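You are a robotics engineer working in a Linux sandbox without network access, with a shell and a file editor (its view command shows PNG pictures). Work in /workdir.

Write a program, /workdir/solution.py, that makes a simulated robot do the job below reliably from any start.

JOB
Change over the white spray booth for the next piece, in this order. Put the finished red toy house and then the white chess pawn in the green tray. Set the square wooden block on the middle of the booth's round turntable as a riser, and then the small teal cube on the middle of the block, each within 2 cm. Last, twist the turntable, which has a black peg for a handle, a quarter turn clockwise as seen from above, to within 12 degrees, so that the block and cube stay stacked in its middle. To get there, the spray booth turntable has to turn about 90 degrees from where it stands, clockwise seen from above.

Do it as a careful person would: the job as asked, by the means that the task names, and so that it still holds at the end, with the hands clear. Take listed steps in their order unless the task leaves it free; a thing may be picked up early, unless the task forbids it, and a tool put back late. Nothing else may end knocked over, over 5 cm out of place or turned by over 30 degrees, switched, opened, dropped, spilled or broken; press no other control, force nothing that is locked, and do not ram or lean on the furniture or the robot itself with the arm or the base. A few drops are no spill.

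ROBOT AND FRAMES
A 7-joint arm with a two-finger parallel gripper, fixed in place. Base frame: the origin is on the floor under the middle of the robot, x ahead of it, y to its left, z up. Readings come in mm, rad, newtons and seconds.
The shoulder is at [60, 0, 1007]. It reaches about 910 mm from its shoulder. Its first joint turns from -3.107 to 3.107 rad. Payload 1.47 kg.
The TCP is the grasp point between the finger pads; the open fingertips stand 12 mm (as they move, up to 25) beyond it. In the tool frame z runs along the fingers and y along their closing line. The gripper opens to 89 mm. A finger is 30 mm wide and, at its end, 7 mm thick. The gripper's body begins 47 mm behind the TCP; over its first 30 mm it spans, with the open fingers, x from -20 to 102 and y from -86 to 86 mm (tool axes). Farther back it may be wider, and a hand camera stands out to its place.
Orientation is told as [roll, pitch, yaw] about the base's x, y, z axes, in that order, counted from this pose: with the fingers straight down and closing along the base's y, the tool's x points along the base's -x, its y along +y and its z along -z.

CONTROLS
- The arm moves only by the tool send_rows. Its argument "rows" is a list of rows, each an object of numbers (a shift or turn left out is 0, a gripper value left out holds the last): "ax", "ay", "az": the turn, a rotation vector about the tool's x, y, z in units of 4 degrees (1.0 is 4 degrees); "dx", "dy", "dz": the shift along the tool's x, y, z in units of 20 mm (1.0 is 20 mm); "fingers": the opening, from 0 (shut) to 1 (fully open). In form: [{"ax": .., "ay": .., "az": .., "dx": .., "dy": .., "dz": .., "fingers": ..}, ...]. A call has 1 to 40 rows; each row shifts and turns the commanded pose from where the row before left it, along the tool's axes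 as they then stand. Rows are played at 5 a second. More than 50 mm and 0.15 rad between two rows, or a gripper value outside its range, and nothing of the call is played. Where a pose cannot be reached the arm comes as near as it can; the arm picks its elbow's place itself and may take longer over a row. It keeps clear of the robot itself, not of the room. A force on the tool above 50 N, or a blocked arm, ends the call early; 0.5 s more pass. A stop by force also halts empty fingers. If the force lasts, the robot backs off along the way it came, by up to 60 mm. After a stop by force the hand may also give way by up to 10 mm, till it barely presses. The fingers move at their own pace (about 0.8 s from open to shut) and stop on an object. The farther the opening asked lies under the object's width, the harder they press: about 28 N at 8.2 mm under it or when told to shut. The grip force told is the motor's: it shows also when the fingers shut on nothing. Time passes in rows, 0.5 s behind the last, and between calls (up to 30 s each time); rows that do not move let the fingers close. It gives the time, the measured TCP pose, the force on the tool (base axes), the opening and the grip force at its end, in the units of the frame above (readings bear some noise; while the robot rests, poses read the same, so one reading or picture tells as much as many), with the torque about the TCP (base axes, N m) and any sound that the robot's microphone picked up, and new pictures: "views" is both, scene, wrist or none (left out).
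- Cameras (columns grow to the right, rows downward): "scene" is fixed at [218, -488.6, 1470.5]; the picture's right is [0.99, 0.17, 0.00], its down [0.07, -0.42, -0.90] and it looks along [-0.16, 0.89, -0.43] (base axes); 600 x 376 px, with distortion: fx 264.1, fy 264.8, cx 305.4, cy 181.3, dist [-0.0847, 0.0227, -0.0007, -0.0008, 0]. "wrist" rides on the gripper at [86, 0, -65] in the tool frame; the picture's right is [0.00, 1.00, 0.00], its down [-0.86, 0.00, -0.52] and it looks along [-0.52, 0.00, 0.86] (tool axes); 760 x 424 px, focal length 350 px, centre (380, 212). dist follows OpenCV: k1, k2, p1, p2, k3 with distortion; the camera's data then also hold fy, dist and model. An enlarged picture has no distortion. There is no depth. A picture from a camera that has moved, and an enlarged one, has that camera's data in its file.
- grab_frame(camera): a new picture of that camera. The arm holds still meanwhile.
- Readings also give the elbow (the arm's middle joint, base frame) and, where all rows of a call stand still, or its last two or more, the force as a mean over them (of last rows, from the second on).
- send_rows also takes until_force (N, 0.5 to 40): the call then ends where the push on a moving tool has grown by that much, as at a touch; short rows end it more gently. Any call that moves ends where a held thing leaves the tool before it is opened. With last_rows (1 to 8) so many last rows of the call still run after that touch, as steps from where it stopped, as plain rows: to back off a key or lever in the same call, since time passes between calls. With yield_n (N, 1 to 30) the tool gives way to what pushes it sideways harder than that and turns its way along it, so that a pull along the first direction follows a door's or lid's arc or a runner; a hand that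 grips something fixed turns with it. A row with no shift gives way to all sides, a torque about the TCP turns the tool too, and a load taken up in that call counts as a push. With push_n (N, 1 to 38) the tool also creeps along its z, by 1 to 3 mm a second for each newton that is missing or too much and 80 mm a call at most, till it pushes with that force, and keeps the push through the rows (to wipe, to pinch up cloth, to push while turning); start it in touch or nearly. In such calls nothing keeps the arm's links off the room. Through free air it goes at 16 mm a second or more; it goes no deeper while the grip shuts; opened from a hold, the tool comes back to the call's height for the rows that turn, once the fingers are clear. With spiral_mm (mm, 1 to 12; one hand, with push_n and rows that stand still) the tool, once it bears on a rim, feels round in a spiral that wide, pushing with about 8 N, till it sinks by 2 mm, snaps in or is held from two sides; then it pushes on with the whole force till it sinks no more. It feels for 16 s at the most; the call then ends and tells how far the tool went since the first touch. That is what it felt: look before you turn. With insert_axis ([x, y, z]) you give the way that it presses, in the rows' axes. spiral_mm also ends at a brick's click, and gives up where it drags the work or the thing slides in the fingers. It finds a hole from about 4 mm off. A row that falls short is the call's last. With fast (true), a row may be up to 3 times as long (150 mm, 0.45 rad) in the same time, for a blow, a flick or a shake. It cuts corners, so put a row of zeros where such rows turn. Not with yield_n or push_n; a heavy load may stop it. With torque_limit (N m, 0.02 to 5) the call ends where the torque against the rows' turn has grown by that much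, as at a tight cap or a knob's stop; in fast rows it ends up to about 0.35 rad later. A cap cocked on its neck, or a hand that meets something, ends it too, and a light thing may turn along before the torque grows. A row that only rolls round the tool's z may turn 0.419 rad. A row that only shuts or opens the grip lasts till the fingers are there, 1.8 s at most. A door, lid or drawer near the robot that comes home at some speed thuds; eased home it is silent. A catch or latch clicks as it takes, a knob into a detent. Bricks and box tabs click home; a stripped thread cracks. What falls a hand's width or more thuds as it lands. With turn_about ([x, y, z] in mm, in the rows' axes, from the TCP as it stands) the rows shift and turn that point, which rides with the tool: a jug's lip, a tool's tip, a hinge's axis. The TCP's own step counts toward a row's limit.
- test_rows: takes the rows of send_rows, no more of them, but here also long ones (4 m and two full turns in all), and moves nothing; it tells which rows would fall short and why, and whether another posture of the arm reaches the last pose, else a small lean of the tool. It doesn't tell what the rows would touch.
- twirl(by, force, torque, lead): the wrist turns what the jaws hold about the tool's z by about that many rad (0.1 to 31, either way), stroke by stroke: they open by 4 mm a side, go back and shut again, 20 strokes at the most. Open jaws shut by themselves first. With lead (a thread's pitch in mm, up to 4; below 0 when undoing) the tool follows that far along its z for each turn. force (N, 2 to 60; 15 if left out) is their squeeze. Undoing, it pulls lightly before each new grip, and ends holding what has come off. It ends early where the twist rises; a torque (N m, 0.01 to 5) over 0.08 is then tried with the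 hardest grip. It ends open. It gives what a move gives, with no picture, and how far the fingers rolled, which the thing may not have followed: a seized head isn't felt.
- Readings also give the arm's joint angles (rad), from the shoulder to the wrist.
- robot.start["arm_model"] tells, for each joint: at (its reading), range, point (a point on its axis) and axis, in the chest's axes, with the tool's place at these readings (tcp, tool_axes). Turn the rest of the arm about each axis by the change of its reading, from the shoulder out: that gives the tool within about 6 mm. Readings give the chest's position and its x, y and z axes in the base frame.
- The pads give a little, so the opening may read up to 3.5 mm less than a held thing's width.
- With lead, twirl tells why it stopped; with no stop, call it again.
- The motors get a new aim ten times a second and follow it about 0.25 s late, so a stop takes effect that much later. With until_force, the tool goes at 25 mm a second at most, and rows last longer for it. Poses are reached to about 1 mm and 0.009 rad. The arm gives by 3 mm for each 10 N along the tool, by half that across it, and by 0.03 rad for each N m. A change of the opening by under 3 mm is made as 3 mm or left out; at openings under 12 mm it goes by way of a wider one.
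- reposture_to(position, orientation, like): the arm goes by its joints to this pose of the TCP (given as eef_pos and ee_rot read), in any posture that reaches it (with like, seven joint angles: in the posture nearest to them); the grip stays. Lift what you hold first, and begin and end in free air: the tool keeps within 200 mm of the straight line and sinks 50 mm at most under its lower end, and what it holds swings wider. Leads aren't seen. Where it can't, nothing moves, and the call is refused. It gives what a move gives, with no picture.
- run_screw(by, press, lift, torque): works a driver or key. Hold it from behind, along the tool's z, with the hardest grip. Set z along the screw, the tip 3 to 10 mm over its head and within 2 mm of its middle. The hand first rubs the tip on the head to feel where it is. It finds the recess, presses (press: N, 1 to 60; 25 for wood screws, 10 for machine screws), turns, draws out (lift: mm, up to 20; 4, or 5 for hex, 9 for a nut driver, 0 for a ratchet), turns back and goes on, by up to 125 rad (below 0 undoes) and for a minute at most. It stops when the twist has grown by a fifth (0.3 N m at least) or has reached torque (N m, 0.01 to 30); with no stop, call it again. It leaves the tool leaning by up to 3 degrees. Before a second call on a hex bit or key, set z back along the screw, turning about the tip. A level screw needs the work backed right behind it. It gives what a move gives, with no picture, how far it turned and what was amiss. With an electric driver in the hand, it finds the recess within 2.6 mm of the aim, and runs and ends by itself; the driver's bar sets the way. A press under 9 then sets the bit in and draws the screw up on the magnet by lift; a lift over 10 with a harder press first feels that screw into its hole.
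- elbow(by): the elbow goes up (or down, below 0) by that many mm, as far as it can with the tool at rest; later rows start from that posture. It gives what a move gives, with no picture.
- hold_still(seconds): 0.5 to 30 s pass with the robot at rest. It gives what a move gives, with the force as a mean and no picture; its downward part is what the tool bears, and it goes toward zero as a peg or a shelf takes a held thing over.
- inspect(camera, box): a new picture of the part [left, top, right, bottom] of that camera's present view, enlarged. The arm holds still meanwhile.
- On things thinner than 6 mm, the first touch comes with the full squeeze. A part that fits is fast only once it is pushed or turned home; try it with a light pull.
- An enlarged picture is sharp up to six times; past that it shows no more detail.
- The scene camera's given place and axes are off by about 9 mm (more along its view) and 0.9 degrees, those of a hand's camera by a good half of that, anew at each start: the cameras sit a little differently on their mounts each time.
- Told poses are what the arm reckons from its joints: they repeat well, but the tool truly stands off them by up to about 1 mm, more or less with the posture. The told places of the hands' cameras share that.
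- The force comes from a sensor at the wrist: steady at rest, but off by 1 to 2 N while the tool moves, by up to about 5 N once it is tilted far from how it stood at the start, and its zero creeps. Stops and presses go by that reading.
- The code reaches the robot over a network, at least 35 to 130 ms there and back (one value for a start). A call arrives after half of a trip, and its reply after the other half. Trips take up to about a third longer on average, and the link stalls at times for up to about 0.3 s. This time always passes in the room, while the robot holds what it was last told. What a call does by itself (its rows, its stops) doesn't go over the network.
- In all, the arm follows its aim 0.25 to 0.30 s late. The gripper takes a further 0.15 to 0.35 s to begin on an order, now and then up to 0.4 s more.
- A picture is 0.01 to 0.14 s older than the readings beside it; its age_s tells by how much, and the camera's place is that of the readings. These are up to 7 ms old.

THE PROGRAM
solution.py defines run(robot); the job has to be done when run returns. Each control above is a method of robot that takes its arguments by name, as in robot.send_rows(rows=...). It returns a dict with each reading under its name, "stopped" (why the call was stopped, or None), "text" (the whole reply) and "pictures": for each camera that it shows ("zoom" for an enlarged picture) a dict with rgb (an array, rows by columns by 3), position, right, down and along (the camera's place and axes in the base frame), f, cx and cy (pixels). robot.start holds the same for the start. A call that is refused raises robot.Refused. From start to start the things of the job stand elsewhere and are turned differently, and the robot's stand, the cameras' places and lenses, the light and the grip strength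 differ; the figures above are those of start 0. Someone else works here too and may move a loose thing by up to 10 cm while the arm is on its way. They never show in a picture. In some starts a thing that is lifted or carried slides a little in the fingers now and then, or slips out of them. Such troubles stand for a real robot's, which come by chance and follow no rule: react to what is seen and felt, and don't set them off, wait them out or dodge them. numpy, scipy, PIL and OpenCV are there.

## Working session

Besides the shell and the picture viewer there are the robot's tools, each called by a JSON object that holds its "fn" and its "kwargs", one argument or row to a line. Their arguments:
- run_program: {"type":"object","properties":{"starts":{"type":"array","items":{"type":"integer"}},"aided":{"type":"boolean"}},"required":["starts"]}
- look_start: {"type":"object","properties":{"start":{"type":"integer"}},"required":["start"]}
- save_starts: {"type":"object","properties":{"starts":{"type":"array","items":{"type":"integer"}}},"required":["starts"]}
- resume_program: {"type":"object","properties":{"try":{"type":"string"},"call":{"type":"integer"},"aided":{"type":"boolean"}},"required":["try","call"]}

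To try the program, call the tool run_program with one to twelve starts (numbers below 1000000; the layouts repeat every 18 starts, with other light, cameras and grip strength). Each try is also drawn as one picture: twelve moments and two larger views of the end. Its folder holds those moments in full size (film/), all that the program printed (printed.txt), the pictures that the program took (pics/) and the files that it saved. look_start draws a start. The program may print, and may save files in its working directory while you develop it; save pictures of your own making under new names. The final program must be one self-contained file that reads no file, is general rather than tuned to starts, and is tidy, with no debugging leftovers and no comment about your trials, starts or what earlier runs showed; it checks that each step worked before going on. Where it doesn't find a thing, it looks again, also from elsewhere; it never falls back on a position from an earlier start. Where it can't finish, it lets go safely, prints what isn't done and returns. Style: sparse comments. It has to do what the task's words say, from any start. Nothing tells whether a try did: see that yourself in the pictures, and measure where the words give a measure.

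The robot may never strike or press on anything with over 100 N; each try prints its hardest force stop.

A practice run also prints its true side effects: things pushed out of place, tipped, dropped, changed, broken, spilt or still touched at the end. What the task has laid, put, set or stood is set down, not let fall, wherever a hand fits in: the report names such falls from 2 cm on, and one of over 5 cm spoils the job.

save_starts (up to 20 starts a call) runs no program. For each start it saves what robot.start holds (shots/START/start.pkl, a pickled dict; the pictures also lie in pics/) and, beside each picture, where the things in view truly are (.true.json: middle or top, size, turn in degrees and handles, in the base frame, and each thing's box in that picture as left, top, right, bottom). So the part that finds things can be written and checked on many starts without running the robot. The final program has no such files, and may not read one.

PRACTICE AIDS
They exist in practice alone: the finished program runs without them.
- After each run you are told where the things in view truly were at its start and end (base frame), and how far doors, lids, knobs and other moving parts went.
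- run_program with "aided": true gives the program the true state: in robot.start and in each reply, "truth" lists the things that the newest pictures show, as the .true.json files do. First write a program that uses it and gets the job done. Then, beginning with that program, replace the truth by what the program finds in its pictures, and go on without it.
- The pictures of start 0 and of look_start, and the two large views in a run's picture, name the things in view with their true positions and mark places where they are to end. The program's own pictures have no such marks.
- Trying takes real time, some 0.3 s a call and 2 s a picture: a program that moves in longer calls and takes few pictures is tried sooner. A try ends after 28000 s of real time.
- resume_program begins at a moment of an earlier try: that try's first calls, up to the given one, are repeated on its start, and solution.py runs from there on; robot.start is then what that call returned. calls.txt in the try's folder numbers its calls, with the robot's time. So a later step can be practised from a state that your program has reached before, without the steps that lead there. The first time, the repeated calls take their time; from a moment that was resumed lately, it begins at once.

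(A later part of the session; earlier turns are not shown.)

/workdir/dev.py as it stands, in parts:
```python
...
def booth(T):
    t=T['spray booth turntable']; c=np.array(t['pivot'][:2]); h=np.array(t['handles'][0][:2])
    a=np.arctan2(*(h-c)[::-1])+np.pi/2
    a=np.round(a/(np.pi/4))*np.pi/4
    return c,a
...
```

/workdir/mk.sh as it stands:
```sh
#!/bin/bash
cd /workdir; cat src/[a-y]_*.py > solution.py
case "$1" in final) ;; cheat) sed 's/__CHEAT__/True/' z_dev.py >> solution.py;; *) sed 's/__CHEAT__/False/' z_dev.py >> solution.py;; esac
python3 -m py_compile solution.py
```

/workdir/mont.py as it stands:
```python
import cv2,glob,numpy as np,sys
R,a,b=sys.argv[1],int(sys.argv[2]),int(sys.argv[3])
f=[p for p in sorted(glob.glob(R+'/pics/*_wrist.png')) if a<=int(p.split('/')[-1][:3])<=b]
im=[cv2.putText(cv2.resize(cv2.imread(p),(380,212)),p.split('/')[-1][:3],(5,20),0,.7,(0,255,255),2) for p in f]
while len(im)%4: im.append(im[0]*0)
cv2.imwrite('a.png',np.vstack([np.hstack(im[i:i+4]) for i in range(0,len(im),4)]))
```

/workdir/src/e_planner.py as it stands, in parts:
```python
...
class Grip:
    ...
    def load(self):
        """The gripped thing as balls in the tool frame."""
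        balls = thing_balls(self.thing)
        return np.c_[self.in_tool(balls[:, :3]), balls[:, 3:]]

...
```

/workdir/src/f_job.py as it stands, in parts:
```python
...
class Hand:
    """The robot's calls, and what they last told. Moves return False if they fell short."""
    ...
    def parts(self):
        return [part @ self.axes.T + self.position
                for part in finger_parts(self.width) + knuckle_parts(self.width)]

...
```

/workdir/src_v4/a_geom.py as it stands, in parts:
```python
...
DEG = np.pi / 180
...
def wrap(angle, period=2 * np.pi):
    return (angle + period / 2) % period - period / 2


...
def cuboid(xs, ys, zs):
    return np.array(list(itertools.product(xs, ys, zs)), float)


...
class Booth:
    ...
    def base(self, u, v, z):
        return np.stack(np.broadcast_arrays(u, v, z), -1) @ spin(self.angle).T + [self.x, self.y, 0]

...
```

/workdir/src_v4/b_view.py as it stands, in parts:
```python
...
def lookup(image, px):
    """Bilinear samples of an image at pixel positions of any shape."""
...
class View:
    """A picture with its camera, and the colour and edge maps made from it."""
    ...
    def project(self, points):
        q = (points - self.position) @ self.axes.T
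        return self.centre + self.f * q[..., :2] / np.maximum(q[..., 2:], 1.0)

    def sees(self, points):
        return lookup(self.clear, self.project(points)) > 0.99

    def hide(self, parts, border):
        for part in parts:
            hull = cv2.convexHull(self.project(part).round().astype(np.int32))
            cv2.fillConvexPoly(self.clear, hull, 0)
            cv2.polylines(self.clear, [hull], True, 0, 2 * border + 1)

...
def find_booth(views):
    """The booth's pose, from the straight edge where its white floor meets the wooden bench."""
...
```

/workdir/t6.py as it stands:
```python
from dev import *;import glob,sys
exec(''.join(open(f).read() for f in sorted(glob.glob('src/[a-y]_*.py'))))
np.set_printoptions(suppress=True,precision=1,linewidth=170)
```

{"fn": "run_program", "kwargs": {
  "starts": [110,22,112,113,114,115],
  "aided": true
}}

```text
start 110: the program ran to its end; ended at 281 s after 156 calls; force stops 0; side effects: none; picture: runs/041_start110/film.png
truly, at the start (base frame, mm): toy house middle [463.0, 505.0, 952.0], turned -60.0 degrees; green tray middle [44.0, 754.0, 917.0], turned 29.0 degrees; chess pawn middle [224.0, 457.0, 925.0], turned 47.0 degrees; wooden block middle [85.0, 535.0, 915.0], turned 156.0 degrees; spray booth turntable top top [431.0, 573.0, 930.0], turned -45.0 degrees; test cube middle [158.0, 501.0, 912.0], turned 145.0 degrees; spray booth turntable middle [432.0, 572.0, 923.0], turned to 0.0 degrees (shut 0.0, open 360.0); spray booth fan switch middle [462.0, 292.0, 1327.0], turned to -0.0 degrees (shut 0.0, open 50.0); primer sprayer trigger middle [578.0, 223.0, 1066.0], turned to -0.0 degrees (shut 0.0, open 20.0); primer sprayer middle [599.0, 202.0, 1006.0], turned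 -45.0 degrees
truly, at the end (base frame, mm): toy house middle [25.0, 745.0, 926.0], turned -1.0 degrees; green tray middle [44.0, 754.0, 917.0], turned 29.0 degrees; chess pawn middle [76.0, 776.0, 929.0], turned 68.0 degrees; wooden block middle [431.0, 575.0, 945.0], turned 88.0 degrees; spray booth turntable top top [431.0, 573.0, 930.0], turned -134.0 degrees; test cube middle [431.0, 573.0, 972.0], turned 88.0 degrees; spray booth turntable middle [431.0, 572.0, 923.0], turned to -89.2 degrees (shut 0.0, open 360.0); primed drawer middle [239.0, 591.0, 719.0], slid to 0.0 (shut 0.0, open 380.0)
truly, parts that move: spray booth turntable turns from 0 (shut) to 360 (open) degrees: 0 at the start, -89.2 to 0.1 on the way, -89.2 at the end; spray booth fan switch turns from 0 (shut) to 50 (open) degrees: -0 at the start, -0 to -0 on the way, -0 at the end; primer sprayer trigger turns from 0 (shut) to 20 (open) degrees: -0 at the start, -0 to -0 on the way, -0 at the end; primed drawer slides from 0 (shut) to 380 (open) mm: 0 at the start, 0 to 0 on the way, 0 at the end; moulds drawer slides from 0 (shut) to 380 (open) mm: 0 at the start, 0 to 0 on the way, 0 at the end

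calls 156 pics 25 cpu 35 mem 296

start 22: the program ran to its end; ended at 227 s after 121 calls; force stops 0; side effects: none; picture: runs/041_start22/film.png
truly, at the start (base frame, mm): toy house middle [636.0, 97.0, 952.0], turned -108.0 degrees; green tray middle [432.0, 534.0, 917.0], turned 89.0 degrees; chess pawn middle [403.0, -124.0, 925.0], turned 26.0 degrees; wooden block middle [427.0, 324.0, 915.0], turned -9.0 degrees; spray booth turntable top top [660.0, 150.0, 930.0], turned -90.0 degrees; test cube middle [421.0, 390.0, 912.0], turned 78.0 degrees; spray booth turntable middle [660.0, 149.0, 923.0], turned to 0.0 degrees (shut 0.0, open 360.0)
truly, at the end (base frame, mm): toy house middle [430.0, 573.0, 926.0], turned -70.0 degrees; green tray middle [432.0, 534.0, 917.0], turned 89.0 degrees; chess pawn middle [430.0, 496.0, 929.0], turned 108.0 degrees; wooden block middle [662.0, 152.0, 945.0], turned -136.0 degrees; spray booth turntable top top [660.0, 150.0, 930.0], turned 180.0 degrees; test cube middle [663.0, 151.0, 972.0], turned -46.0 degrees; spray booth turntable middle [659.0, 150.0, 923.0], turned to -90.4 degrees (shut 0.0, open 360.0); primed drawer middle [537.0, 299.0, 719.0], slid to 0.0 (shut 0.0, open 380.0)
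truly, parts that move: spray booth turntable turns from 0 (shut) to 360 (open) degrees: 0 at the start, -90.4 to 0 on the way, -90.4 at the end; primer sprayer trigger turns from 0 (shut) to 20 (open) degrees: -0 at the start, -0 to -0 on the way, -0 at the end; primed drawer slides from 0 (shut) to 380 (open) mm: 0 at the start, 0 to 0 on the way, 0 at the end; moulds drawer slides from 0 (shut) to 380 (open) mm: 0 at the start, 0 to 0 on the way, 0 at the end

calls 121 pics 21 cpu 30 mem 273

start 112: the program ran to its end; ended at 260 s after 136 calls; force stops 0; side effects: none; picture: runs/041_start112/film.png
truly, at the start (base frame, mm): toy house middle [636.0, 97.0, 952.0], turned -108.0 degrees; green tray middle [432.0, 534.0, 917.0], turned 89.0 degrees; chess pawn middle [403.0, -124.0, 925.0], turned 26.0 degrees; wooden block middle [427.0, 324.0, 915.0], turned -9.0 degrees; spray booth turntable top top [660.0, 150.0, 930.0], turned -90.0 degrees; test cube middle [421.0, 390.0, 912.0], turned 78.0 degrees; spray booth turntable middle [660.0, 149.0, 923.0], turned to 0.0 degrees (shut 0.0, open 360.0)
truly, at the end (base frame, mm): toy house middle [437.0, 578.0, 924.0], turned -111.0 degrees; green tray middle [432.0, 534.0, 917.0], turned 89.0 degrees; chess pawn middle [432.0, 495.0, 929.0], turned 106.0 degrees; wooden block middle [661.0, 150.0, 945.0], turned -135.0 degrees; spray booth turntable top top [660.0, 150.0, 930.0], turned -180.0 degrees; test cube middle [660.0, 150.0, 972.0], turned -45.0 degrees; spray booth turntable middle [659.0, 150.0, 923.0], turned to -89.6 degrees (shut 0.0, open 360.0); primed drawer middle [537.0, 299.0, 719.0], slid to 0.0 (shut 0.0, open 380.0)
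truly, parts that move: spray booth turntable turns from 0 (shut) to 360 (open) degrees: 0 at the start, -89.6 to 0.1 on the way, -89.6 at the end; primed drawer slides from 0 (shut) to 380 (open) mm: 0 at the start, 0 to 0 on the way, 0 at the end; moulds drawer slides from 0 (shut) to 380 (open) mm: 0 at the start, 0 to 0 on the way, 0 at the end
 go the house slipped out
calls 136 pics 24 cpu 35 mem 285

start 113: the program ran to its end; ended at 275 s after 149 calls; force stops 0; side effects: none; picture: runs/041_start113/film.png
truly, at the start (base frame, mm): toy house middle [285.0, 580.0, 952.0], turned -165.0 degrees; green tray middle [-20.0, 754.0, 917.0], turned -98.0 degrees; chess pawn middle [201.0, 472.0, 925.0], turned 127.0 degrees; wooden block middle [56.0, 572.0, 915.0], turned 134.0 degrees; spray booth turntable top top [361.0, 573.0, 930.0], turned -45.0 degrees; test cube middle [108.0, 450.0, 912.0], turned -42.0 degrees; spray booth turntable middle [362.0, 572.0, 923.0], turned to 0.0 degrees (shut 0.0, open 360.0); spray booth fan switch middle [391.0, 292.0, 1327.0], turned to -0.0 degrees (shut 0.0, open 50.0); primer sprayer trigger middle [473.0, 234.0, 1066.0], turned to -0.0 degrees (shut 0.0, open 20.0); primer sprayer middle [494.0, 213.0, 1006.0], turned -45.0 degrees
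truly, at the end (base frame, mm): toy house middle [-27.0, 708.0, 926.0], turned 168.0 degrees; green tray middle [-20.0, 755.0, 917.0], turned -98.0 degrees; chess pawn middle [-16.0, 796.0, 929.0], turned 152.0 degrees; wooden block middle [361.0, 574.0, 945.0], turned 3.0 degrees; spray booth turntable top top [361.0, 573.0, 930.0], turned -135.0 degrees; test cube middle [361.0, 573.0, 972.0], turned -87.0 degrees; spray booth turntable middle [360.0, 572.0, 923.0], turned to -89.7 degrees (shut 0.0, open 360.0); primed drawer middle [168.0, 591.0, 719.0], slid to 0.0 (shut 0.0, open 380.0)
truly, parts that move: spray booth turntable turns from 0 (shut) to 360 (open) degrees: 0 at the start, -89.7 to 0.2 on the way, -89.7 at the end; spray booth fan switch turns from 0 (shut) to 50 (open) degrees: -0 at the start, -0 to -0 on the way, -0 at the end; primer sprayer trigger turns from 0 (shut) to 20 (open) degrees: -0 at the start, -0 to -0 on the way, -0 at the end; primed drawer slides from 0 (shut) to 380 (open) mm: 0 at the start, 0 to 0 on the way, 0 at the end; moulds drawer slides from 0 (shut) to 380 (open) mm: 0 at the start, 0 to 0 on the way, 0 at the end

calls 149 pics 23 cpu 38 mem 250

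start 114: the program ran to its end; ended at 240 s after 133 calls; force stops 0; side effects: none; picture: runs/041_start114/film.png
truly, at the start (base frame, mm): toy house middle [604.0, 164.0, 952.0], turned -112.0 degrees; green tray middle [444.0, 489.0, 917.0], turned 58.0 degrees; chess pawn middle [402.0, -191.0, 925.0], turned -16.0 degrees; wooden block middle [393.0, 233.0, 915.0], turned -88.0 degrees; spray booth turntable top top [660.0, 100.0, 930.0], turned -90.0 degrees; test cube middle [403.0, 157.0, 912.0], turned 12.0 degrees; spray booth turntable middle [660.0, 99.0, 923.0], turned to -0.0 degrees (shut 0.0, open 360.0)
truly, at the end (base frame, mm): toy house middle [464.0, 525.0, 926.0], turned -95.0 degrees; green tray middle [444.0, 489.0, 917.0], turned 58.0 degrees; chess pawn middle [424.0, 453.0, 929.0], turned 55.0 degrees; wooden block middle [662.0, 101.0, 945.0], turned -141.0 degrees; spray booth turntable top top [660.0, 100.0, 930.0], turned 180.0 degrees; test cube middle [663.0, 101.0, 972.0], turned -141.0 degrees; spray booth turntable middle [659.0, 100.0, 923.0], turned to -90.3 degrees (shut 0.0, open 360.0); primed drawer middle [537.0, 249.0, 719.0], slid to 0.0 (shut 0.0, open 380.0)
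truly, parts that move: spray booth turntable turns from 0 (shut) to 360 (open) degrees: -0 at the start, -90.3 to 0.1 on the way, -90.3 at the end; primer sprayer trigger turns from 0 (shut) to 20 (open) degrees: -0 at the start, -0 to -0 on the way, -0 at the end; primed drawer slides from 0 (shut) to 380 (open) mm: 0 at the start, 0 to 0 on the way, 0 at the end; moulds drawer slides from 0 (shut) to 380 (open) mm: 0 at the start, 0 to 0 on the way, 0 at the end

calls 133 pics 23 cpu 30 mem 287

start 115: the program ran to its end; ended at 261 s after 135 calls; force stops 0; side effects: none; picture: runs/041_start115/film.png
truly, at the start (base frame, mm): toy house middle [432.0, 498.0, 952.0], turned 125.0 degrees; green tray middle [15.0, 706.0, 917.0], turned 31.0 degrees; chess pawn middle [295.0, 346.0, 925.0], turned -34.0 degrees; wooden block middle [99.0, 577.0, 915.0], turned 38.0 degrees; spray booth turntable top top [431.0, 573.0, 930.0], turned -45.0 degrees; test cube middle [181.0, 484.0, 912.0], turned -10.0 degrees; spray booth turntable middle [432.0, 572.0, 923.0], turned to 0.0 degrees (shut 0.0, open 360.0); spray booth fan switch middle [462.0, 292.0, 1327.0], turned to -0.0 degrees (shut 0.0, open 50.0); primer sprayer trigger middle [542.0, 235.0, 1066.0], turned to -0.0 degrees (shut 0.0, open 20.0); primer sprayer middle [563.0, 214.0, 1006.0], turned -45.0 degrees
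truly, at the end (base frame, mm): toy house middle [32.0, 716.0, 926.0], turned -179.0 degrees; green tray middle [15.0, 706.0, 917.0], turned 31.0 degrees; chess pawn middle [-19.0, 684.0, 929.0], turned -33.0 degrees; wooden block middle [431.0, 573.0, 945.0], turned -93.0 degrees; spray booth turntable top top [431.0, 573.0, 930.0], turned -136.0 degrees; test cube middle [432.0, 573.0, 972.0], turned -4.0 degrees; spray booth turntable middle [431.0, 572.0, 923.0], turned to -90.6 degrees (shut 0.0, open 360.0); primed drawer middle [239.0, 591.0, 719.0], slid to 0.0 (shut 0.0, open 380.0)
truly, parts that move: spray booth turntable turns from 0 (shut) to 360 (open) degrees: 0 at the start, -90.6 to 0 on the way, -90.6 at the end; spray booth fan switch turns from 0 (shut) to 50 (open) degrees: -0 at the start, -0 to -0 on the way, -0 at the end; primer sprayer trigger turns from 0 (shut) to 20 (open) degrees: -0 at the start, -0 to -0 on the way, -0 at the end; primed drawer slides from 0 (shut) to 380 (open) mm: 0 at the start, 0 to 0 on the way, 0 at the end; moulds drawer slides from 0 (shut) to 380 (open) mm: 0 at the start, 0 to 0 on the way, 0 at the end
 go the block slipped out
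calls 135 pics 23 cpu 38 mem 263
```

```bash
cd /workdir && rm -rf src_v4 && cp -r src src_v4 && ./mk.sh final && cp solution.py final_v2.py && wc -l solution.py && grep -nE "truth|open\(|print\(|DEV|import " solution.py && diff final_v1.py solution.py
```

```text
1490 solution.py
2:import itertools
3:from contextlib import suppress
4:from dataclasses import dataclass
6:import cv2
7:import numpy as np
8:from scipy.spatial.transform import Rotation
1489:        print(f"Stopped: {failure}.")
1490:        print("Not done: " + "; ".join(Job.STEPS[kind] for kind in job.undone()) + ".")
489,491d488
< # Should they slip, block and cube must not fall far enough to tumble, while house and pawn
< # must not be left dangling low enough to catch the tray.
< CLEARANCE = {HOUSE: 45.0, PAWN: 45.0, BLOCK: 18.0, CUBE: 18.0}
750a748
>     sag: float = 0.0
759a758,761
>     def clearance(self):
>         """Carrying height: should the thing slip out, it falls just clear of the fingers."""
>         return min(self.thing.rest.size[2] + 2, 45.0)
> 
959c961
<         ground, clearance = floors + self.scene.boxes(), CLEARANCE[grip.thing.kind]
---
>         ground, clearance = floors + self.scene.boxes(), grip.clearance()
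1354c1356
<         hand, hover = self.hand, self.hand.pose
---
>         hand, grip, hover = self.hand, self.hand.grip, self.hand.pose
1359c1361,1363
<         if not hand.stopped or hand.position[2] > pose[2] + 22:
---
>         # An early touch is put down to the thing's sagging only when it comes again.
>         plausible, grip.sag = max(22, grip.sag + 4), hand.position[2] - pose[2]
>         if not hand.stopped or grip.sag > plausible:
1364c1368
<         grip, hand.grip = hand.grip, None
---
>         hand.grip = None
1391c1395
<             approach = self.planner.above(pose, HOVER if base is TRAY else CLEARANCE[kind])
---
>             approach = self.planner.above(pose, HOVER if base is TRAY else hand.grip.clearance())
```

{"fn": "run_program", "kwargs": {
  "starts": [200,201,202,203,204,205],
  "aided": false
}}

```text
start 200: the program ran to its end; ended at 257 s after 143 calls; force stops 0; side effects: none; picture: runs/042_start200/film.png
truly, at the start (base frame, mm): toy house middle [463.0, 505.0, 952.0], turned -60.0 degrees; green tray middle [44.0, 754.0, 917.0], turned 29.0 degrees; chess pawn middle [224.0, 457.0, 925.0], turned 47.0 degrees; wooden block middle [85.0, 535.0, 915.0], turned 156.0 degrees; spray booth turntable top top [431.0, 573.0, 930.0], turned -45.0 degrees; test cube middle [158.0, 501.0, 912.0], turned 145.0 degrees; spray booth turntable middle [432.0, 572.0, 923.0], turned to 0.0 degrees (shut 0.0, open 360.0); primer sprayer trigger middle [578.0, 223.0, 1066.0], turned to -0.0 degrees (shut 0.0, open 20.0); primer sprayer middle [599.0, 202.0, 1006.0], turned -45.0 degrees
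truly, at the end (base frame, mm): toy house middle [27.0, 742.0, 926.0], turned -1.0 degrees; green tray middle [44.0, 754.0, 917.0], turned 29.0 degrees; chess pawn middle [79.0, 773.0, 929.0], turned 58.0 degrees; wooden block middle [430.0, 572.0, 945.0], turned 86.0 degrees; spray booth turntable top top [431.0, 573.0, 930.0], turned -135.0 degrees; test cube middle [431.0, 573.0, 972.0], turned 86.0 degrees; spray booth turntable middle [431.0, 572.0, 923.0], turned to -90.3 degrees (shut 0.0, open 360.0); primed drawer middle [239.0, 591.0, 719.0], slid to 0.0 (shut 0.0, open 380.0)
truly, parts that move: spray booth turntable turns from 0 (shut) to 360 (open) degrees: 0 at the start, -90.3 to 0.6 on the way, -90.3 at the end; primer sprayer trigger turns from 0 (shut) to 20 (open) degrees: -0 at the start, -0 to -0 on the way, -0 at the end; primed drawer slides from 0 (shut) to 380 (open) mm: 0 at the start, 0 to 0 on the way, 0 at the end

start 201: the program ran to its end; ended at 262 s after 137 calls; force stops 0; side effects: none; picture: runs/042_start201/film.png
truly, at the start (base frame, mm): toy house middle [396.0, 591.0, 952.0], turned -112.0 degrees; green tray middle [27.0, 775.0, 917.0], turned 23.0 degrees; chess pawn middle [304.0, 392.0, 925.0], turned 127.0 degrees; wooden block middle [155.0, 647.0, 915.0], turned -32.0 degrees; spray booth turntable top top [431.0, 643.0, 930.0], turned -45.0 degrees; test cube middle [67.0, 605.0, 912.0], turned 158.0 degrees; spray booth turntable middle [432.0, 643.0, 923.0], turned to -0.0 degrees (shut 0.0, open 360.0); primer sprayer trigger middle [590.0, 259.0, 1066.0], turned to -0.0 degrees (shut 0.0, open 20.0); primer sprayer middle [611.0, 238.0, 1006.0], turned -45.0 degrees
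truly, at the end (base frame, mm): toy house middle [11.0, 768.0, 926.0], turned -90.0 degrees; green tray middle [27.0, 775.0, 917.0], turned 23.0 degrees; chess pawn middle [82.0, 799.0, 929.0], turned 91.0 degrees; wooden block middle [432.0, 644.0, 945.0], turned -138.0 degrees; spray booth turntable top top [431.0, 643.0, 930.0], turned -135.0 degrees; test cube middle [429.0, 643.0, 972.0], turned 90.0 degrees; spray booth turntable middle [430.0, 643.0, 923.0], turned to -89.7 degrees (shut 0.0, open 360.0); primed drawer middle [239.0, 662.0, 719.0], slid to 0.0 (shut 0.0, open 380.0)
truly, parts that move: spray booth turntable turns from 0 (shut) to 360 (open) degrees: -0 at the start, -89.7 to 0.1 on the way, -89.7 at the end; primer sprayer trigger turns from 0 (shut) to 20 (open) degrees: -0 at the start, -0 to -0 on the way, -0 at the end; primed drawer slides from 0 (shut) to 380 (open) mm: 0 at the start, 0 to 0 on the way, 0 at the end; moulds drawer slides from 0 (shut) to 380 (open) mm: 0 at the start, 0 to 0 on the way, 0 at the end

start 202: the program ran to its end; ended at 299 s after 159 calls; force stops 0; side effects: none; picture: runs/042_start202/film.png
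truly, at the start (base frame, mm): toy house middle [636.0, 97.0, 952.0], turned -108.0 degrees; green tray middle [432.0, 534.0, 917.0], turned 89.0 degrees; chess pawn middle [403.0, -124.0, 925.0], turned 26.0 degrees; wooden block middle [427.0, 324.0, 915.0], turned -9.0 degrees; spray booth turntable top top [660.0, 150.0, 930.0], turned -90.0 degrees; test cube middle [421.0, 390.0, 912.0], turned 78.0 degrees; spray booth turntable middle [660.0, 149.0, 923.0], turned to 0.0 degrees (shut 0.0, open 360.0)
truly, at the end (base frame, mm): toy house middle [437.0, 574.0, 926.0], turned -172.0 degrees; green tray middle [432.0, 534.0, 917.0], turned 89.0 degrees; chess pawn middle [431.0, 494.0, 929.0], turned 106.0 degrees; wooden block middle [660.0, 149.0, 945.0], turned -136.0 degrees; spray booth turntable top top [660.0, 150.0, 930.0], turned -180.0 degrees; test cube middle [661.0, 148.0, 972.0], turned -46.0 degrees; spray booth turntable middle [659.0, 150.0, 923.0], turned to -89.9 degrees (shut 0.0, open 360.0); primed drawer middle [537.0, 299.0, 719.0], slid to 0.0 (shut 0.0, open 380.0)
truly, parts that move: spray booth turntable turns from 0 (shut) to 360 (open) degrees: 0 at the start, -89.9 to 0.8 on the way, -89.9 at the end; primed drawer slides from 0 (shut) to 380 (open) mm: 0 at the start, 0 to 0 on the way, 0 at the end; moulds drawer slides from 0 (shut) to 380 (open) mm: 0 at the start, 0 to 0 on the way, 0 at the end

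start 203: the program ran to its end; ended at 16 s after 15 calls; force stops 0; side effects: none; picture: runs/042_start203/film.png
truly, at the start (base frame, mm): toy house middle [285.0, 581.0, 952.0], turned -165.0 degrees; green tray middle [-21.0, 754.0, 917.0], turned -98.0 degrees; chess pawn middle [201.0, 472.0, 925.0], turned 128.0 degrees; wooden block middle [56.0, 572.0, 915.0], turned 134.0 degrees; spray booth turntable top top [361.0, 573.0, 930.0], turned -45.0 degrees; test cube middle [108.0, 450.0, 912.0], turned -42.0 degrees; spray booth turntable middle [362.0, 572.0, 923.0], turned to 0.0 degrees (shut 0.0, open 360.0); spray booth fan switch middle [391.0, 292.0, 1327.0], turned to -0.0 degrees (shut 0.0, open 50.0); primer sprayer trigger middle [473.0, 234.0, 1066.0], turned to -0.0 degrees (shut 0.0, open 20.0); primer sprayer middle [494.0, 213.0, 1006.0], turned -45.0 degrees
truly, at the end (base frame, mm): toy house middle [285.0, 581.0, 952.0], turned -165.0 degrees; green tray middle [-21.0, 754.0, 917.0], turned -98.0 degrees; chess pawn middle [201.0, 472.0, 925.0], turned 128.0 degrees; wooden block middle [56.0, 572.0, 915.0], turned 134.0 degrees; spray booth turntable top top [361.0, 573.0, 930.0], turned -45.0 degrees; test cube middle [108.0, 450.0, 912.0], turned -42.0 degrees; spray booth turntable middle [362.0, 572.0, 923.0], turned to 0.0 degrees (shut 0.0, open 360.0); spray booth fan switch middle [391.0, 292.0, 1327.0], turned to -0.0 degrees (shut 0.0, open 50.0); primer sprayer trigger middle [473.0, 234.0, 1066.0], turned to -0.0 degrees (shut 0.0, open 20.0); primer sprayer middle [494.0, 213.0, 1006.0], turned -45.0 degrees
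truly, parts that move: spray booth turntable turns from 0 (shut) to 360 (open) degrees: 0 at the start, 0 to 0 on the way, 0 at the end; spray booth fan switch turns from 0 (shut) to 50 (open) degrees: -0 at the start, -0 to -0 on the way, -0 at the end; primer sprayer trigger turns from 0 (shut) to 20 (open) degrees: -0 at the start, -0 to -0 on the way, -0 at the end
Stopped: the booth was not found.
Not done: put the house in the tray; put the pawn in the tray; set the block on the turntable; set the cube on the block; turn the turntable.

start 204: the program ran to its end; ended at 249 s after 127 calls; force stops 0; side effects: none; picture: runs/042_start204/film.png
truly, at the start (base frame, mm): toy house middle [604.0, 164.0, 952.0], turned -112.0 degrees; green tray middle [444.0, 489.0, 917.0], turned 58.0 degrees; chess pawn middle [402.0, -191.0, 925.0], turned -16.0 degrees; wooden block middle [393.0, 233.0, 915.0], turned -88.0 degrees; spray booth turntable top top [660.0, 100.0, 930.0], turned -90.0 degrees; test cube middle [403.0, 157.0, 912.0], turned 12.0 degrees; spray booth turntable middle [660.0, 99.0, 923.0], turned to -0.0 degrees (shut 0.0, open 360.0); spray booth fan switch middle [483.0, -120.0, 1327.0], turned to -0.0 degrees (shut 0.0, open 50.0); primer sprayer trigger middle [500.0, -287.0, 1066.0], turned to -0.0 degrees (shut 0.0, open 20.0); primer sprayer middle [500.0, -317.0, 1006.0], turned -90.0 degrees
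truly, at the end (base frame, mm): toy house middle [422.0, 454.0, 926.0], turned -101.0 degrees; green tray middle [444.0, 489.0, 917.0], turned 58.0 degrees; chess pawn middle [467.0, 522.0, 929.0], turned 62.0 degrees; wooden block middle [660.0, 102.0, 945.0], turned -141.0 degrees; spray booth turntable top top [660.0, 100.0, 930.0], turned -180.0 degrees; test cube middle [659.0, 102.0, 972.0], turned -141.0 degrees; spray booth turntable middle [659.0, 100.0, 923.0], turned to -89.7 degrees (shut 0.0, open 360.0); primed drawer middle [537.0, 249.0, 719.0], slid to 0.0 (shut 0.0, open 380.0)
truly, parts that move: spray booth turntable turns from 0 (shut) to 360 (open) degrees: -0 at the start, -89.7 to 1.3 on the way, -89.7 at the end; spray booth fan switch turns from 0 (shut) to 50 (open) degrees: -0 at the start, -0 to -0 on the way, -0 at the end; primer sprayer trigger turns from 0 (shut) to 20 (open) degrees: -0 at the start, -0 to -0 on the way, -0 at the end; primed drawer slides from 0 (shut) to 380 (open) mm: 0 at the start, 0 to 0 on the way, 0 at the end; moulds drawer slides from 0 (shut) to 380 (open) mm: 0 at the start, 0 to 0 on the way, 0 at the end

start 205: the program ran to its end; ended at 247 s after 128 calls; force stops 0; side effects: none; picture: runs/042_start205/film.png
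truly, at the start (base frame, mm): toy house middle [432.0, 499.0, 952.0], turned 125.0 degrees; green tray middle [15.0, 706.0, 917.0], turned 31.0 degrees; chess pawn middle [295.0, 346.0, 925.0], turned -34.0 degrees; wooden block middle [99.0, 577.0, 915.0], turned 38.0 degrees; spray booth turntable top top [431.0, 573.0, 930.0], turned -45.0 degrees; test cube middle [181.0, 484.0, 912.0], turned -10.0 degrees; spray booth turntable middle [432.0, 572.0, 923.0], turned to 0.0 degrees (shut 0.0, open 360.0)
truly, at the end (base frame, mm): toy house middle [30.0, 716.0, 926.0], turned -178.0 degrees; green tray middle [15.0, 706.0, 917.0], turned 31.0 degrees; chess pawn middle [-19.0, 687.0, 929.0], turned -69.0 degrees; wooden block middle [431.0, 576.0, 945.0], turned -92.0 degrees; spray booth turntable middle [430.0, 572.0, 923.0], turned to -88.6 degrees (shut 0.0, open 360.0); primed drawer middle [239.0, 591.0, 719.0], slid to 0.0 (shut 0.0, open 380.0)
truly, parts that move: spray booth turntable turns from 0 (shut) to 360 (open) degrees: 0 at the start, -88.6 to 0.2 on the way, -88.6 at the end; primer sprayer trigger turns from 0 (shut) to 20 (open) degrees: -0 at the start, -0 to -0 on the way, -0 at the end; primed drawer slides from 0 (shut) to 380 (open) mm: 0 at the start, 0 to 0 on the way, 0 at the end
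```

```bash
cd /workdir && python3 mont.py runs/042_start203 0 300 && python3 - <<'E'
import cv2
a=cv2.imread('runs/042_start205/film.png');cv2.imwrite('b.png',a[400:])
E
```

```text
(no output)
```

View /workdir/a.png

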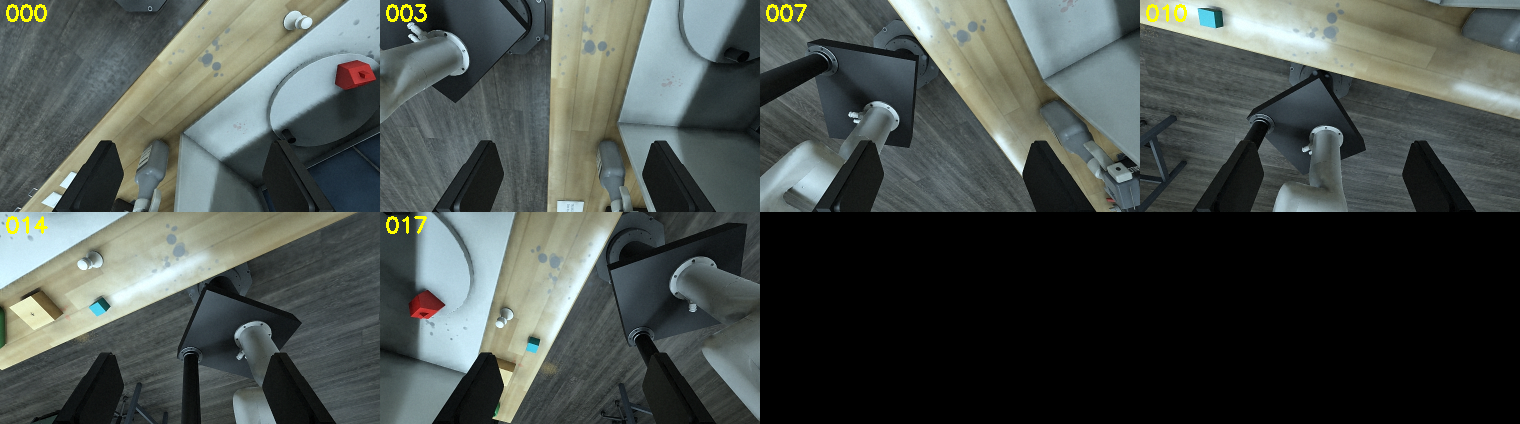

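View /workdir/b.png

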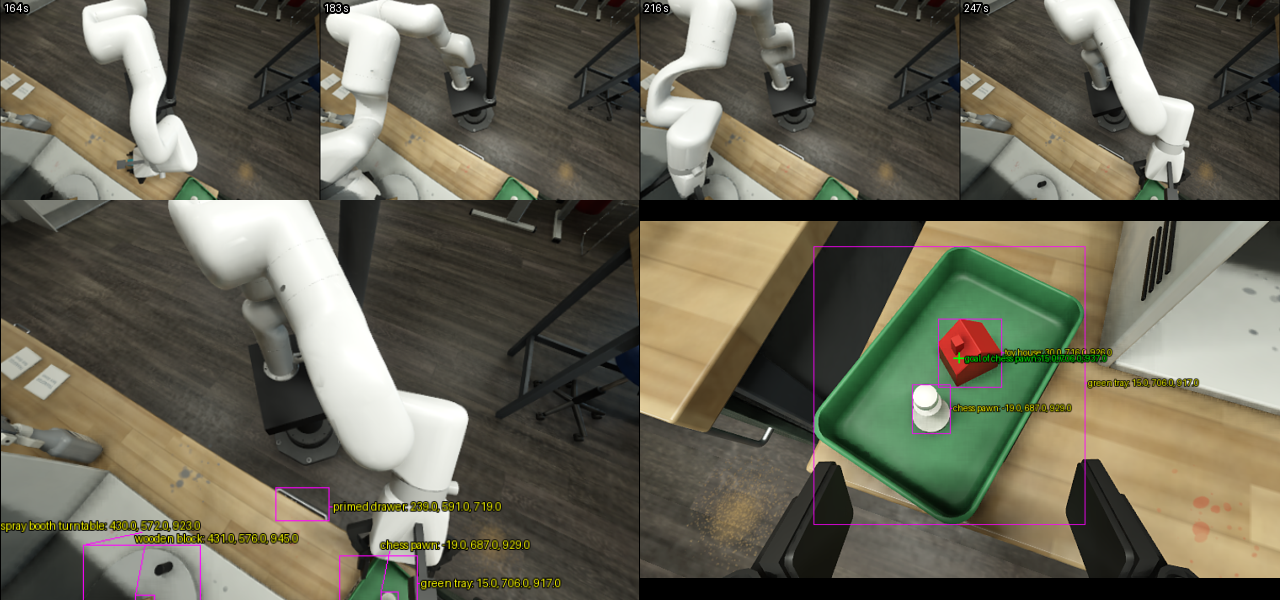

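{"fn": "save_starts", "kwargs": {
  "starts": [203,300,301,302,303,304,305,306,307,308,309,310,311,312,313,314,315,316,317,318]
}}

```text
shots/203: start.pkl, pics/000_scene.true.json, pics/000_wrist.true.json
shots/300: start.pkl, pics/000_scene.true.json, pics/000_wrist.true.json
shots/301: start.pkl, pics/000_scene.true.json, pics/000_wrist.true.json
shots/302: start.pkl, pics/000_scene.true.json, pics/000_wrist.true.json
shots/303: start.pkl, pics/000_scene.true.json, pics/000_wrist.true.json
shots/304: start.pkl, pics/000_scene.true.json, pics/000_wrist.true.json
shots/305: start.pkl, pics/000_scene.true.json, pics/000_wrist.true.json
shots/306: start.pkl, pics/000_scene.true.json, pics/000_wrist.true.json
shots/307: start.pkl, pics/000_scene.true.json, pics/000_wrist.true.json
shots/308: start.pkl, pics/000_scene.true.json, pics/000_wrist.true.json
shots/309: start.pkl, pics/000_scene.true.json, pics/000_wrist.true.json
shots/310: start.pkl, pics/000_scene.true.json, pics/000_wrist.true.json
shots/311: start.pkl, pics/000_scene.true.json, pics/000_wrist.true.json
shots/312: start.pkl, pics/000_scene.true.json, pics/000_wrist.true.json
shots/313: start.pkl, pics/000_scene.true.json, pics/000_wrist.true.json
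shots/314: start.pkl, pics/000_scene.true.json, pics/000_wrist.true.json
shots/315: start.pkl, pics/000_scene.true.json, pics/000_wrist.true.json
shots/316: start.pkl, pics/000_scene.true.json, pics/000_wrist.true.json
shots/317: start.pkl, pics/000_scene.true.json, pics/000_wrist.true.json
shots/318: start.pkl, pics/000_scene.true.json, pics/000_wrist.true.json
```

```bash
cd /workdir && cat dev.py; ls runs/042_start205/pics | grep wrist.png | tail -5; python3 - <<'E'
import cv2,glob,numpy as np
f=sorted(glob.glob('runs/042_start205/pics/*_wrist.png'))[-4:]
cv2.imwrite('a.png',np.hstack([cv2.resize(cv2.imread(p),(380,212)) for p in f]))
E
```

```text
import json,pickle,numpy as np,cv2
def load(s):
    d=pickle.load(open(f'/workdir/shots/{s}/start.pkl','rb'))
    T={}
    for c in ('scene','wrist'):
        for t in json.load(open(f'/workdir/shots/{s}/pics/000_{c}.true.json'))['things']: T[t['name']]=t
    return d,T
def booth(T):
    t=T['spray booth turntable']; c=np.array(t['pivot'][:2]); h=np.array(t['handles'][0][:2])
    a=np.arctan2(*(h-c)[::-1])+np.pi/2
    a=np.round(a/(np.pi/4))*np.pi/4
    return c,a
def tob(p,c,a):
    d=np.array(p[:2])-c
    return np.array([d[0]*np.cos(a)+d[1]*np.sin(a),-d[0]*np.sin(a)+d[1]*np.cos(a)])
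def fromb(q,c,a):
    q=np.atleast_2d(q).astype(float)
    return np.c_[c[0]+q[:,0]*np.cos(a)-q[:,1]*np.sin(a),c[1]+q[:,0]*np.sin(a)+q[:,1]*np.cos(a),q[:,2]]
def proj(p,P):
    R=np.array([p['right'],p['down'],p['along']]);q=(np.atleast_2d(P)-p['position'])@R.T
    x,y=q[:,0]/q[:,2],q[:,1]/q[:,2]
    if p.get('dist') is not None:
        k1,k2,p1,p2,k3=p['dist'];r=x*x+y*y;k=1+k1*r+k2*r*r+k3*r**3
        x,y=x*k+2*p1*x*y+p2*(r+2*x*x),y*k+p1*(r+2*y*y)+2*p2*x*y
    return np.c_[p['cx']+p['f']*x,p['cy']+p.get('fy',p['f'])*y]
def mont(files,out,cols=2,k=1.0):
    ims=[cv2.imread(f) if isinstance(f,str) else f for f in files]
    ims=[cv2.resize(i,None,fx=k,fy=k,interpolation=cv2.INTER_AREA if k<1 else cv2.INTER_CUBIC) for i in ims]
    h=max(i.shape[0] for i in ims);w=max(i.shape[1] for i in ims)
    rows=-(-len(ims)//cols);m=np.zeros((rows*h,cols*w,3),np.uint8)
    for n,i in enumerate(ims): m[n//cols*h:n//cols*h+i.shape[0],n%cols*w:n%cols*w+i.shape[1]]=i
    cv2.imwrite(out,m)
def pic(path):
    j=json.load(open(path[:-4]+'.json'));p={k:(np.array(v) if isinstance(v,list) else v) for k,v in j.items()};p['rgb']=cv2.imread(path)[...,::-1].copy();return p
126_wrist.png
137_wrist.png
142_wrist.png
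152_wrist.png
158_wrist.png
```

View /workdir/a.png

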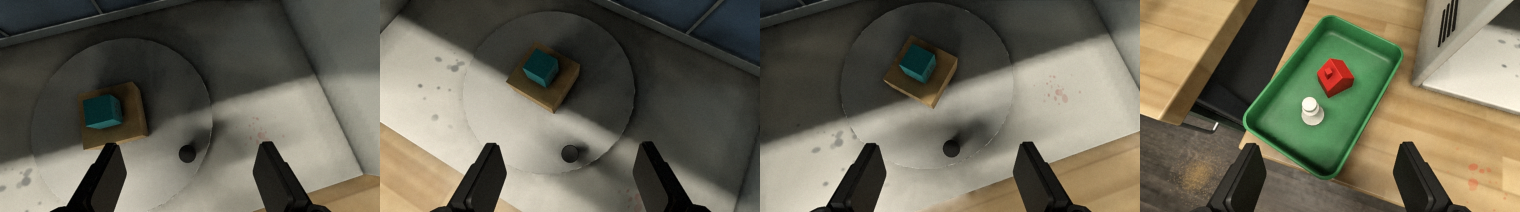

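{"fn": "save_starts", "kwargs": {
  "starts": [319,320,321,322,323,324,325,326,327,328,329,330,331,332,333,334,335,336,337,338]
}}

```text
shots/319: start.pkl, pics/000_scene.true.json, pics/000_wrist.true.json
shots/320: start.pkl, pics/000_scene.true.json, pics/000_wrist.true.json
shots/321: start.pkl, pics/000_scene.true.json, pics/000_wrist.true.json
shots/322: start.pkl, pics/000_scene.true.json, pics/000_wrist.true.json
shots/323: start.pkl, pics/000_scene.true.json, pics/000_wrist.true.json
shots/324: start.pkl, pics/000_scene.true.json, pics/000_wrist.true.json
shots/325: start.pkl, pics/000_scene.true.json, pics/000_wrist.true.json
shots/326: start.pkl, pics/000_scene.true.json, pics/000_wrist.true.json
shots/327: start.pkl, pics/000_scene.true.json, pics/000_wrist.true.json
shots/328: start.pkl, pics/000_scene.true.json, pics/000_wrist.true.json
shots/329: start.pkl, pics/000_scene.true.json, pics/000_wrist.true.json
shots/330: start.pkl, pics/000_scene.true.json, pics/000_wrist.true.json
shots/331: start.pkl, pics/000_scene.true.json, pics/000_wrist.true.json
shots/332: start.pkl, pics/000_scene.true.json, pics/000_wrist.true.json
shots/333: start.pkl, pics/000_scene.true.json, pics/000_wrist.true.json
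shots/334: start.pkl, pics/000_scene.true.json, pics/000_wrist.true.json
shots/335: start.pkl, pics/000_scene.true.json, pics/000_wrist.true.json
shots/336: start.pkl, pics/000_scene.true.json, pics/000_wrist.true.json
shots/337: start.pkl, pics/000_scene.true.json, pics/000_wrist.true.json
shots/338: start.pkl, pics/000_scene.true.json, pics/000_wrist.true.json
```

{"fn": "save_starts", "kwargs": {
  "starts": [339,340,341,342,343,344,345,346,347,348,349,350,351,352,353,354,355,356,357,358]
}}

```text
shots/339: start.pkl, pics/000_scene.true.json, pics/000_wrist.true.json
shots/340: start.pkl, pics/000_scene.true.json, pics/000_wrist.true.json
shots/341: start.pkl, pics/000_scene.true.json, pics/000_wrist.true.json
shots/342: start.pkl, pics/000_scene.true.json, pics/000_wrist.true.json
shots/343: start.pkl, pics/000_scene.true.json, pics/000_wrist.true.json
shots/344: start.pkl, pics/000_scene.true.json, pics/000_wrist.true.json
shots/345: start.pkl, pics/000_scene.true.json, pics/000_wrist.true.json
shots/346: start.pkl, pics/000_scene.true.json, pics/000_wrist.true.json
shots/347: start.pkl, pics/000_scene.true.json, pics/000_wrist.true.json
shots/348: start.pkl, pics/000_scene.true.json, pics/000_wrist.true.json
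shots/349: start.pkl, pics/000_scene.true.json, pics/000_wrist.true.json
shots/350: start.pkl, pics/000_scene.true.json, pics/000_wrist.true.json
shots/351: start.pkl, pics/000_scene.true.json, pics/000_wrist.true.json
shots/352: start.pkl, pics/000_scene.true.json, pics/000_wrist.true.json
shots/353: start.pkl, pics/000_scene.true.json, pics/000_wrist.true.json
shots/354: start.pkl, pics/000_scene.true.json, pics/000_wrist.true.json
shots/355: start.pkl, pics/000_scene.true.json, pics/000_wrist.true.json
shots/356: start.pkl, pics/000_scene.true.json, pics/000_wrist.true.json
shots/357: start.pkl, pics/000_scene.true.json, pics/000_wrist.true.json
shots/358: start.pkl, pics/000_scene.true.json, pics/000_wrist.true.json
```

```bash
cd /workdir && export OMP_NUM_THREADS=1; cat > t26.py <<'E'
exec(open('/workdir/t6.py').read())
import os
S=sorted(int(x) for x in os.listdir('shots'))
LT={}
for s in S:
    T=load(s)[1]
    if 'spray booth turntable' in T: LT[s%18]=Booth(*booth(T)[0],booth(T)[1])
def start_view(s,**k):
    d,_=load(s);h=Hand(type('R',(),{'start':d}));v=View(d['pictures']['wrist'],**k);return d,h,v
if __name__=='__main__':
  rows=[]
  for s in S:
    d,h,v=start_view(s,white=(0,0));B=LT[s%18]
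    m=np.zeros(v.clear.shape,np.uint8)
    for p in h.parts()[:6]: cv2.fillConvexPoly(m,cv2.convexHull(v.project(p).round().astype(np.int32)),1)
    m=cv2.erode(m,np.ones((25,25)))>0;v.hide(h.parts(),25)
    def col(P):
        P=P[v.sees(P)]
        if len(P)<15: return [np.nan]*3
        return [np.median(lookup(x,v.project(P))) for x in (v.red,v.blue,v.light)]
    w=col(B.base(*cuboid(np.arange(-138,-100,6),np.arange(-250,251,8),[906]).T));o=col(B.base(*cuboid(np.arange(-300,-170,10),np.arange(-400,301,10),[900]).T))
    f=v.rgb[m].mean(0);b=find_booth([start_view(s)[2]]) if 0 else None
    vv=start_view(s)[2];vv.hide(h.parts(),25);b=find_booth([vv])
    rows.append([s,*w,*o,np.log(f[0]/f[1]),np.log(f[2]/f[1]),f.mean(),np.nan if b is None else abs(wrap(b.angle-B.angle))/DEG])
  R=np.array(rows);np.save('cast.npy',R);np.set_printoptions(precision=2)
  print('s | white r b L | wood r b L | finger r b L | booth err')
  print(np.nanpercentile(R,[0,2,10,50,90,98,100],axis=0)[:,1:]);k=np.argsort(np.nan_to_num(R[:,1]-R[:,2]));print(R[k[:6]]);print(R[k[-5:]])
  print('not found',R[np.isnan(R[:,-1]),0].astype(int),'wrong',R[R[:,-1]>5,0])
  ok=np.isfinite(R[:,1]+R[:,4]);print('wood-white',(R[ok,4:6]-R[ok,1:3]).mean(0),(R[ok,4:6]-R[ok,1:3]).std(0),'finger-white',(R[ok,7:9]-R[ok,1:3]).mean(0),(R[ok,7:9]-R[ok,1:3]).std(0),np.abs(R[ok,7:9]-R[ok,1:3]).max(0))
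E
python3 t26.py
```

```text
s | white r b L | wood r b L | finger r b L | booth err
[[ -0.15  -0.32 135.5   -0.    -0.39 100.77  -0.17  -0.34  13.73   0.  ]
 [ -0.09  -0.1  151.39   0.05  -0.38 113.54  -0.1   -0.29  15.69   0.02]
 [ -0.04  -0.08 166.75   0.1   -0.36 122.07  -0.03  -0.23  18.39   0.1 ]
 [ -0.01  -0.04 193.72   0.13  -0.3  142.6    0.05  -0.15  24.65   0.54]
 [  0.02  -0.   217.65   0.17  -0.25 168.27   0.09  -0.07  35.58   1.96]
 [  0.06   0.02 232.65   0.19  -0.21 177.91   0.14  -0.02  51.5    3.04]
 [  0.12   0.05 253.86   0.22  -0.2  192.     0.19   0.04  60.36  39.45]]
[[203.    -0.15   0.04 187.75  -0.    -0.21 146.71  -0.17  -0.01  27.74    nan]
 [330.    -0.09   0.05 200.13   0.05  -0.2  152.47  -0.12   0.04  26.12  39.45]
 [ 63.    -0.1    0.03 231.72   0.04  -0.22 177.01  -0.06  -0.05  33.72   0.14]
 [315.    -0.1    0.   193.13   0.04  -0.25 136.41  -0.11  -0.06  27.49   0.07]
 [329.    -0.09   0.   172.71   0.06  -0.27 116.37  -0.07  -0.06  24.82   0.7 ]
 [352.    -0.06  -0.   167.93   0.09  -0.28 112.81   0.02  -0.17  30.65   0.47]]
[[  9.     0.03  -0.1  203.24   0.17  -0.37 149.49   0.08  -0.19  30.52   1.27]
 [333.     0.04  -0.1  161.67   0.19  -0.38 119.33   0.11  -0.2   20.39   1.24]
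 [  3.     0.07  -0.07 194.49   0.2   -0.33 151.71   0.18  -0.24  19.62   1.13]
 [322.     0.08  -0.08 188.25   0.22  -0.35 147.5    0.19  -0.29  14.15   0.62]
 [313.     0.12  -0.32 135.5    0.13  -0.34 162.61   0.07  -0.23  36.04   3.11]]
not found [203] wrong [330.]
wood-white [ 0.14 -0.26] [0.01 0.03] finger-white [ 0.05 -0.1 ] [0.03 0.05] [0.13 0.27]
```

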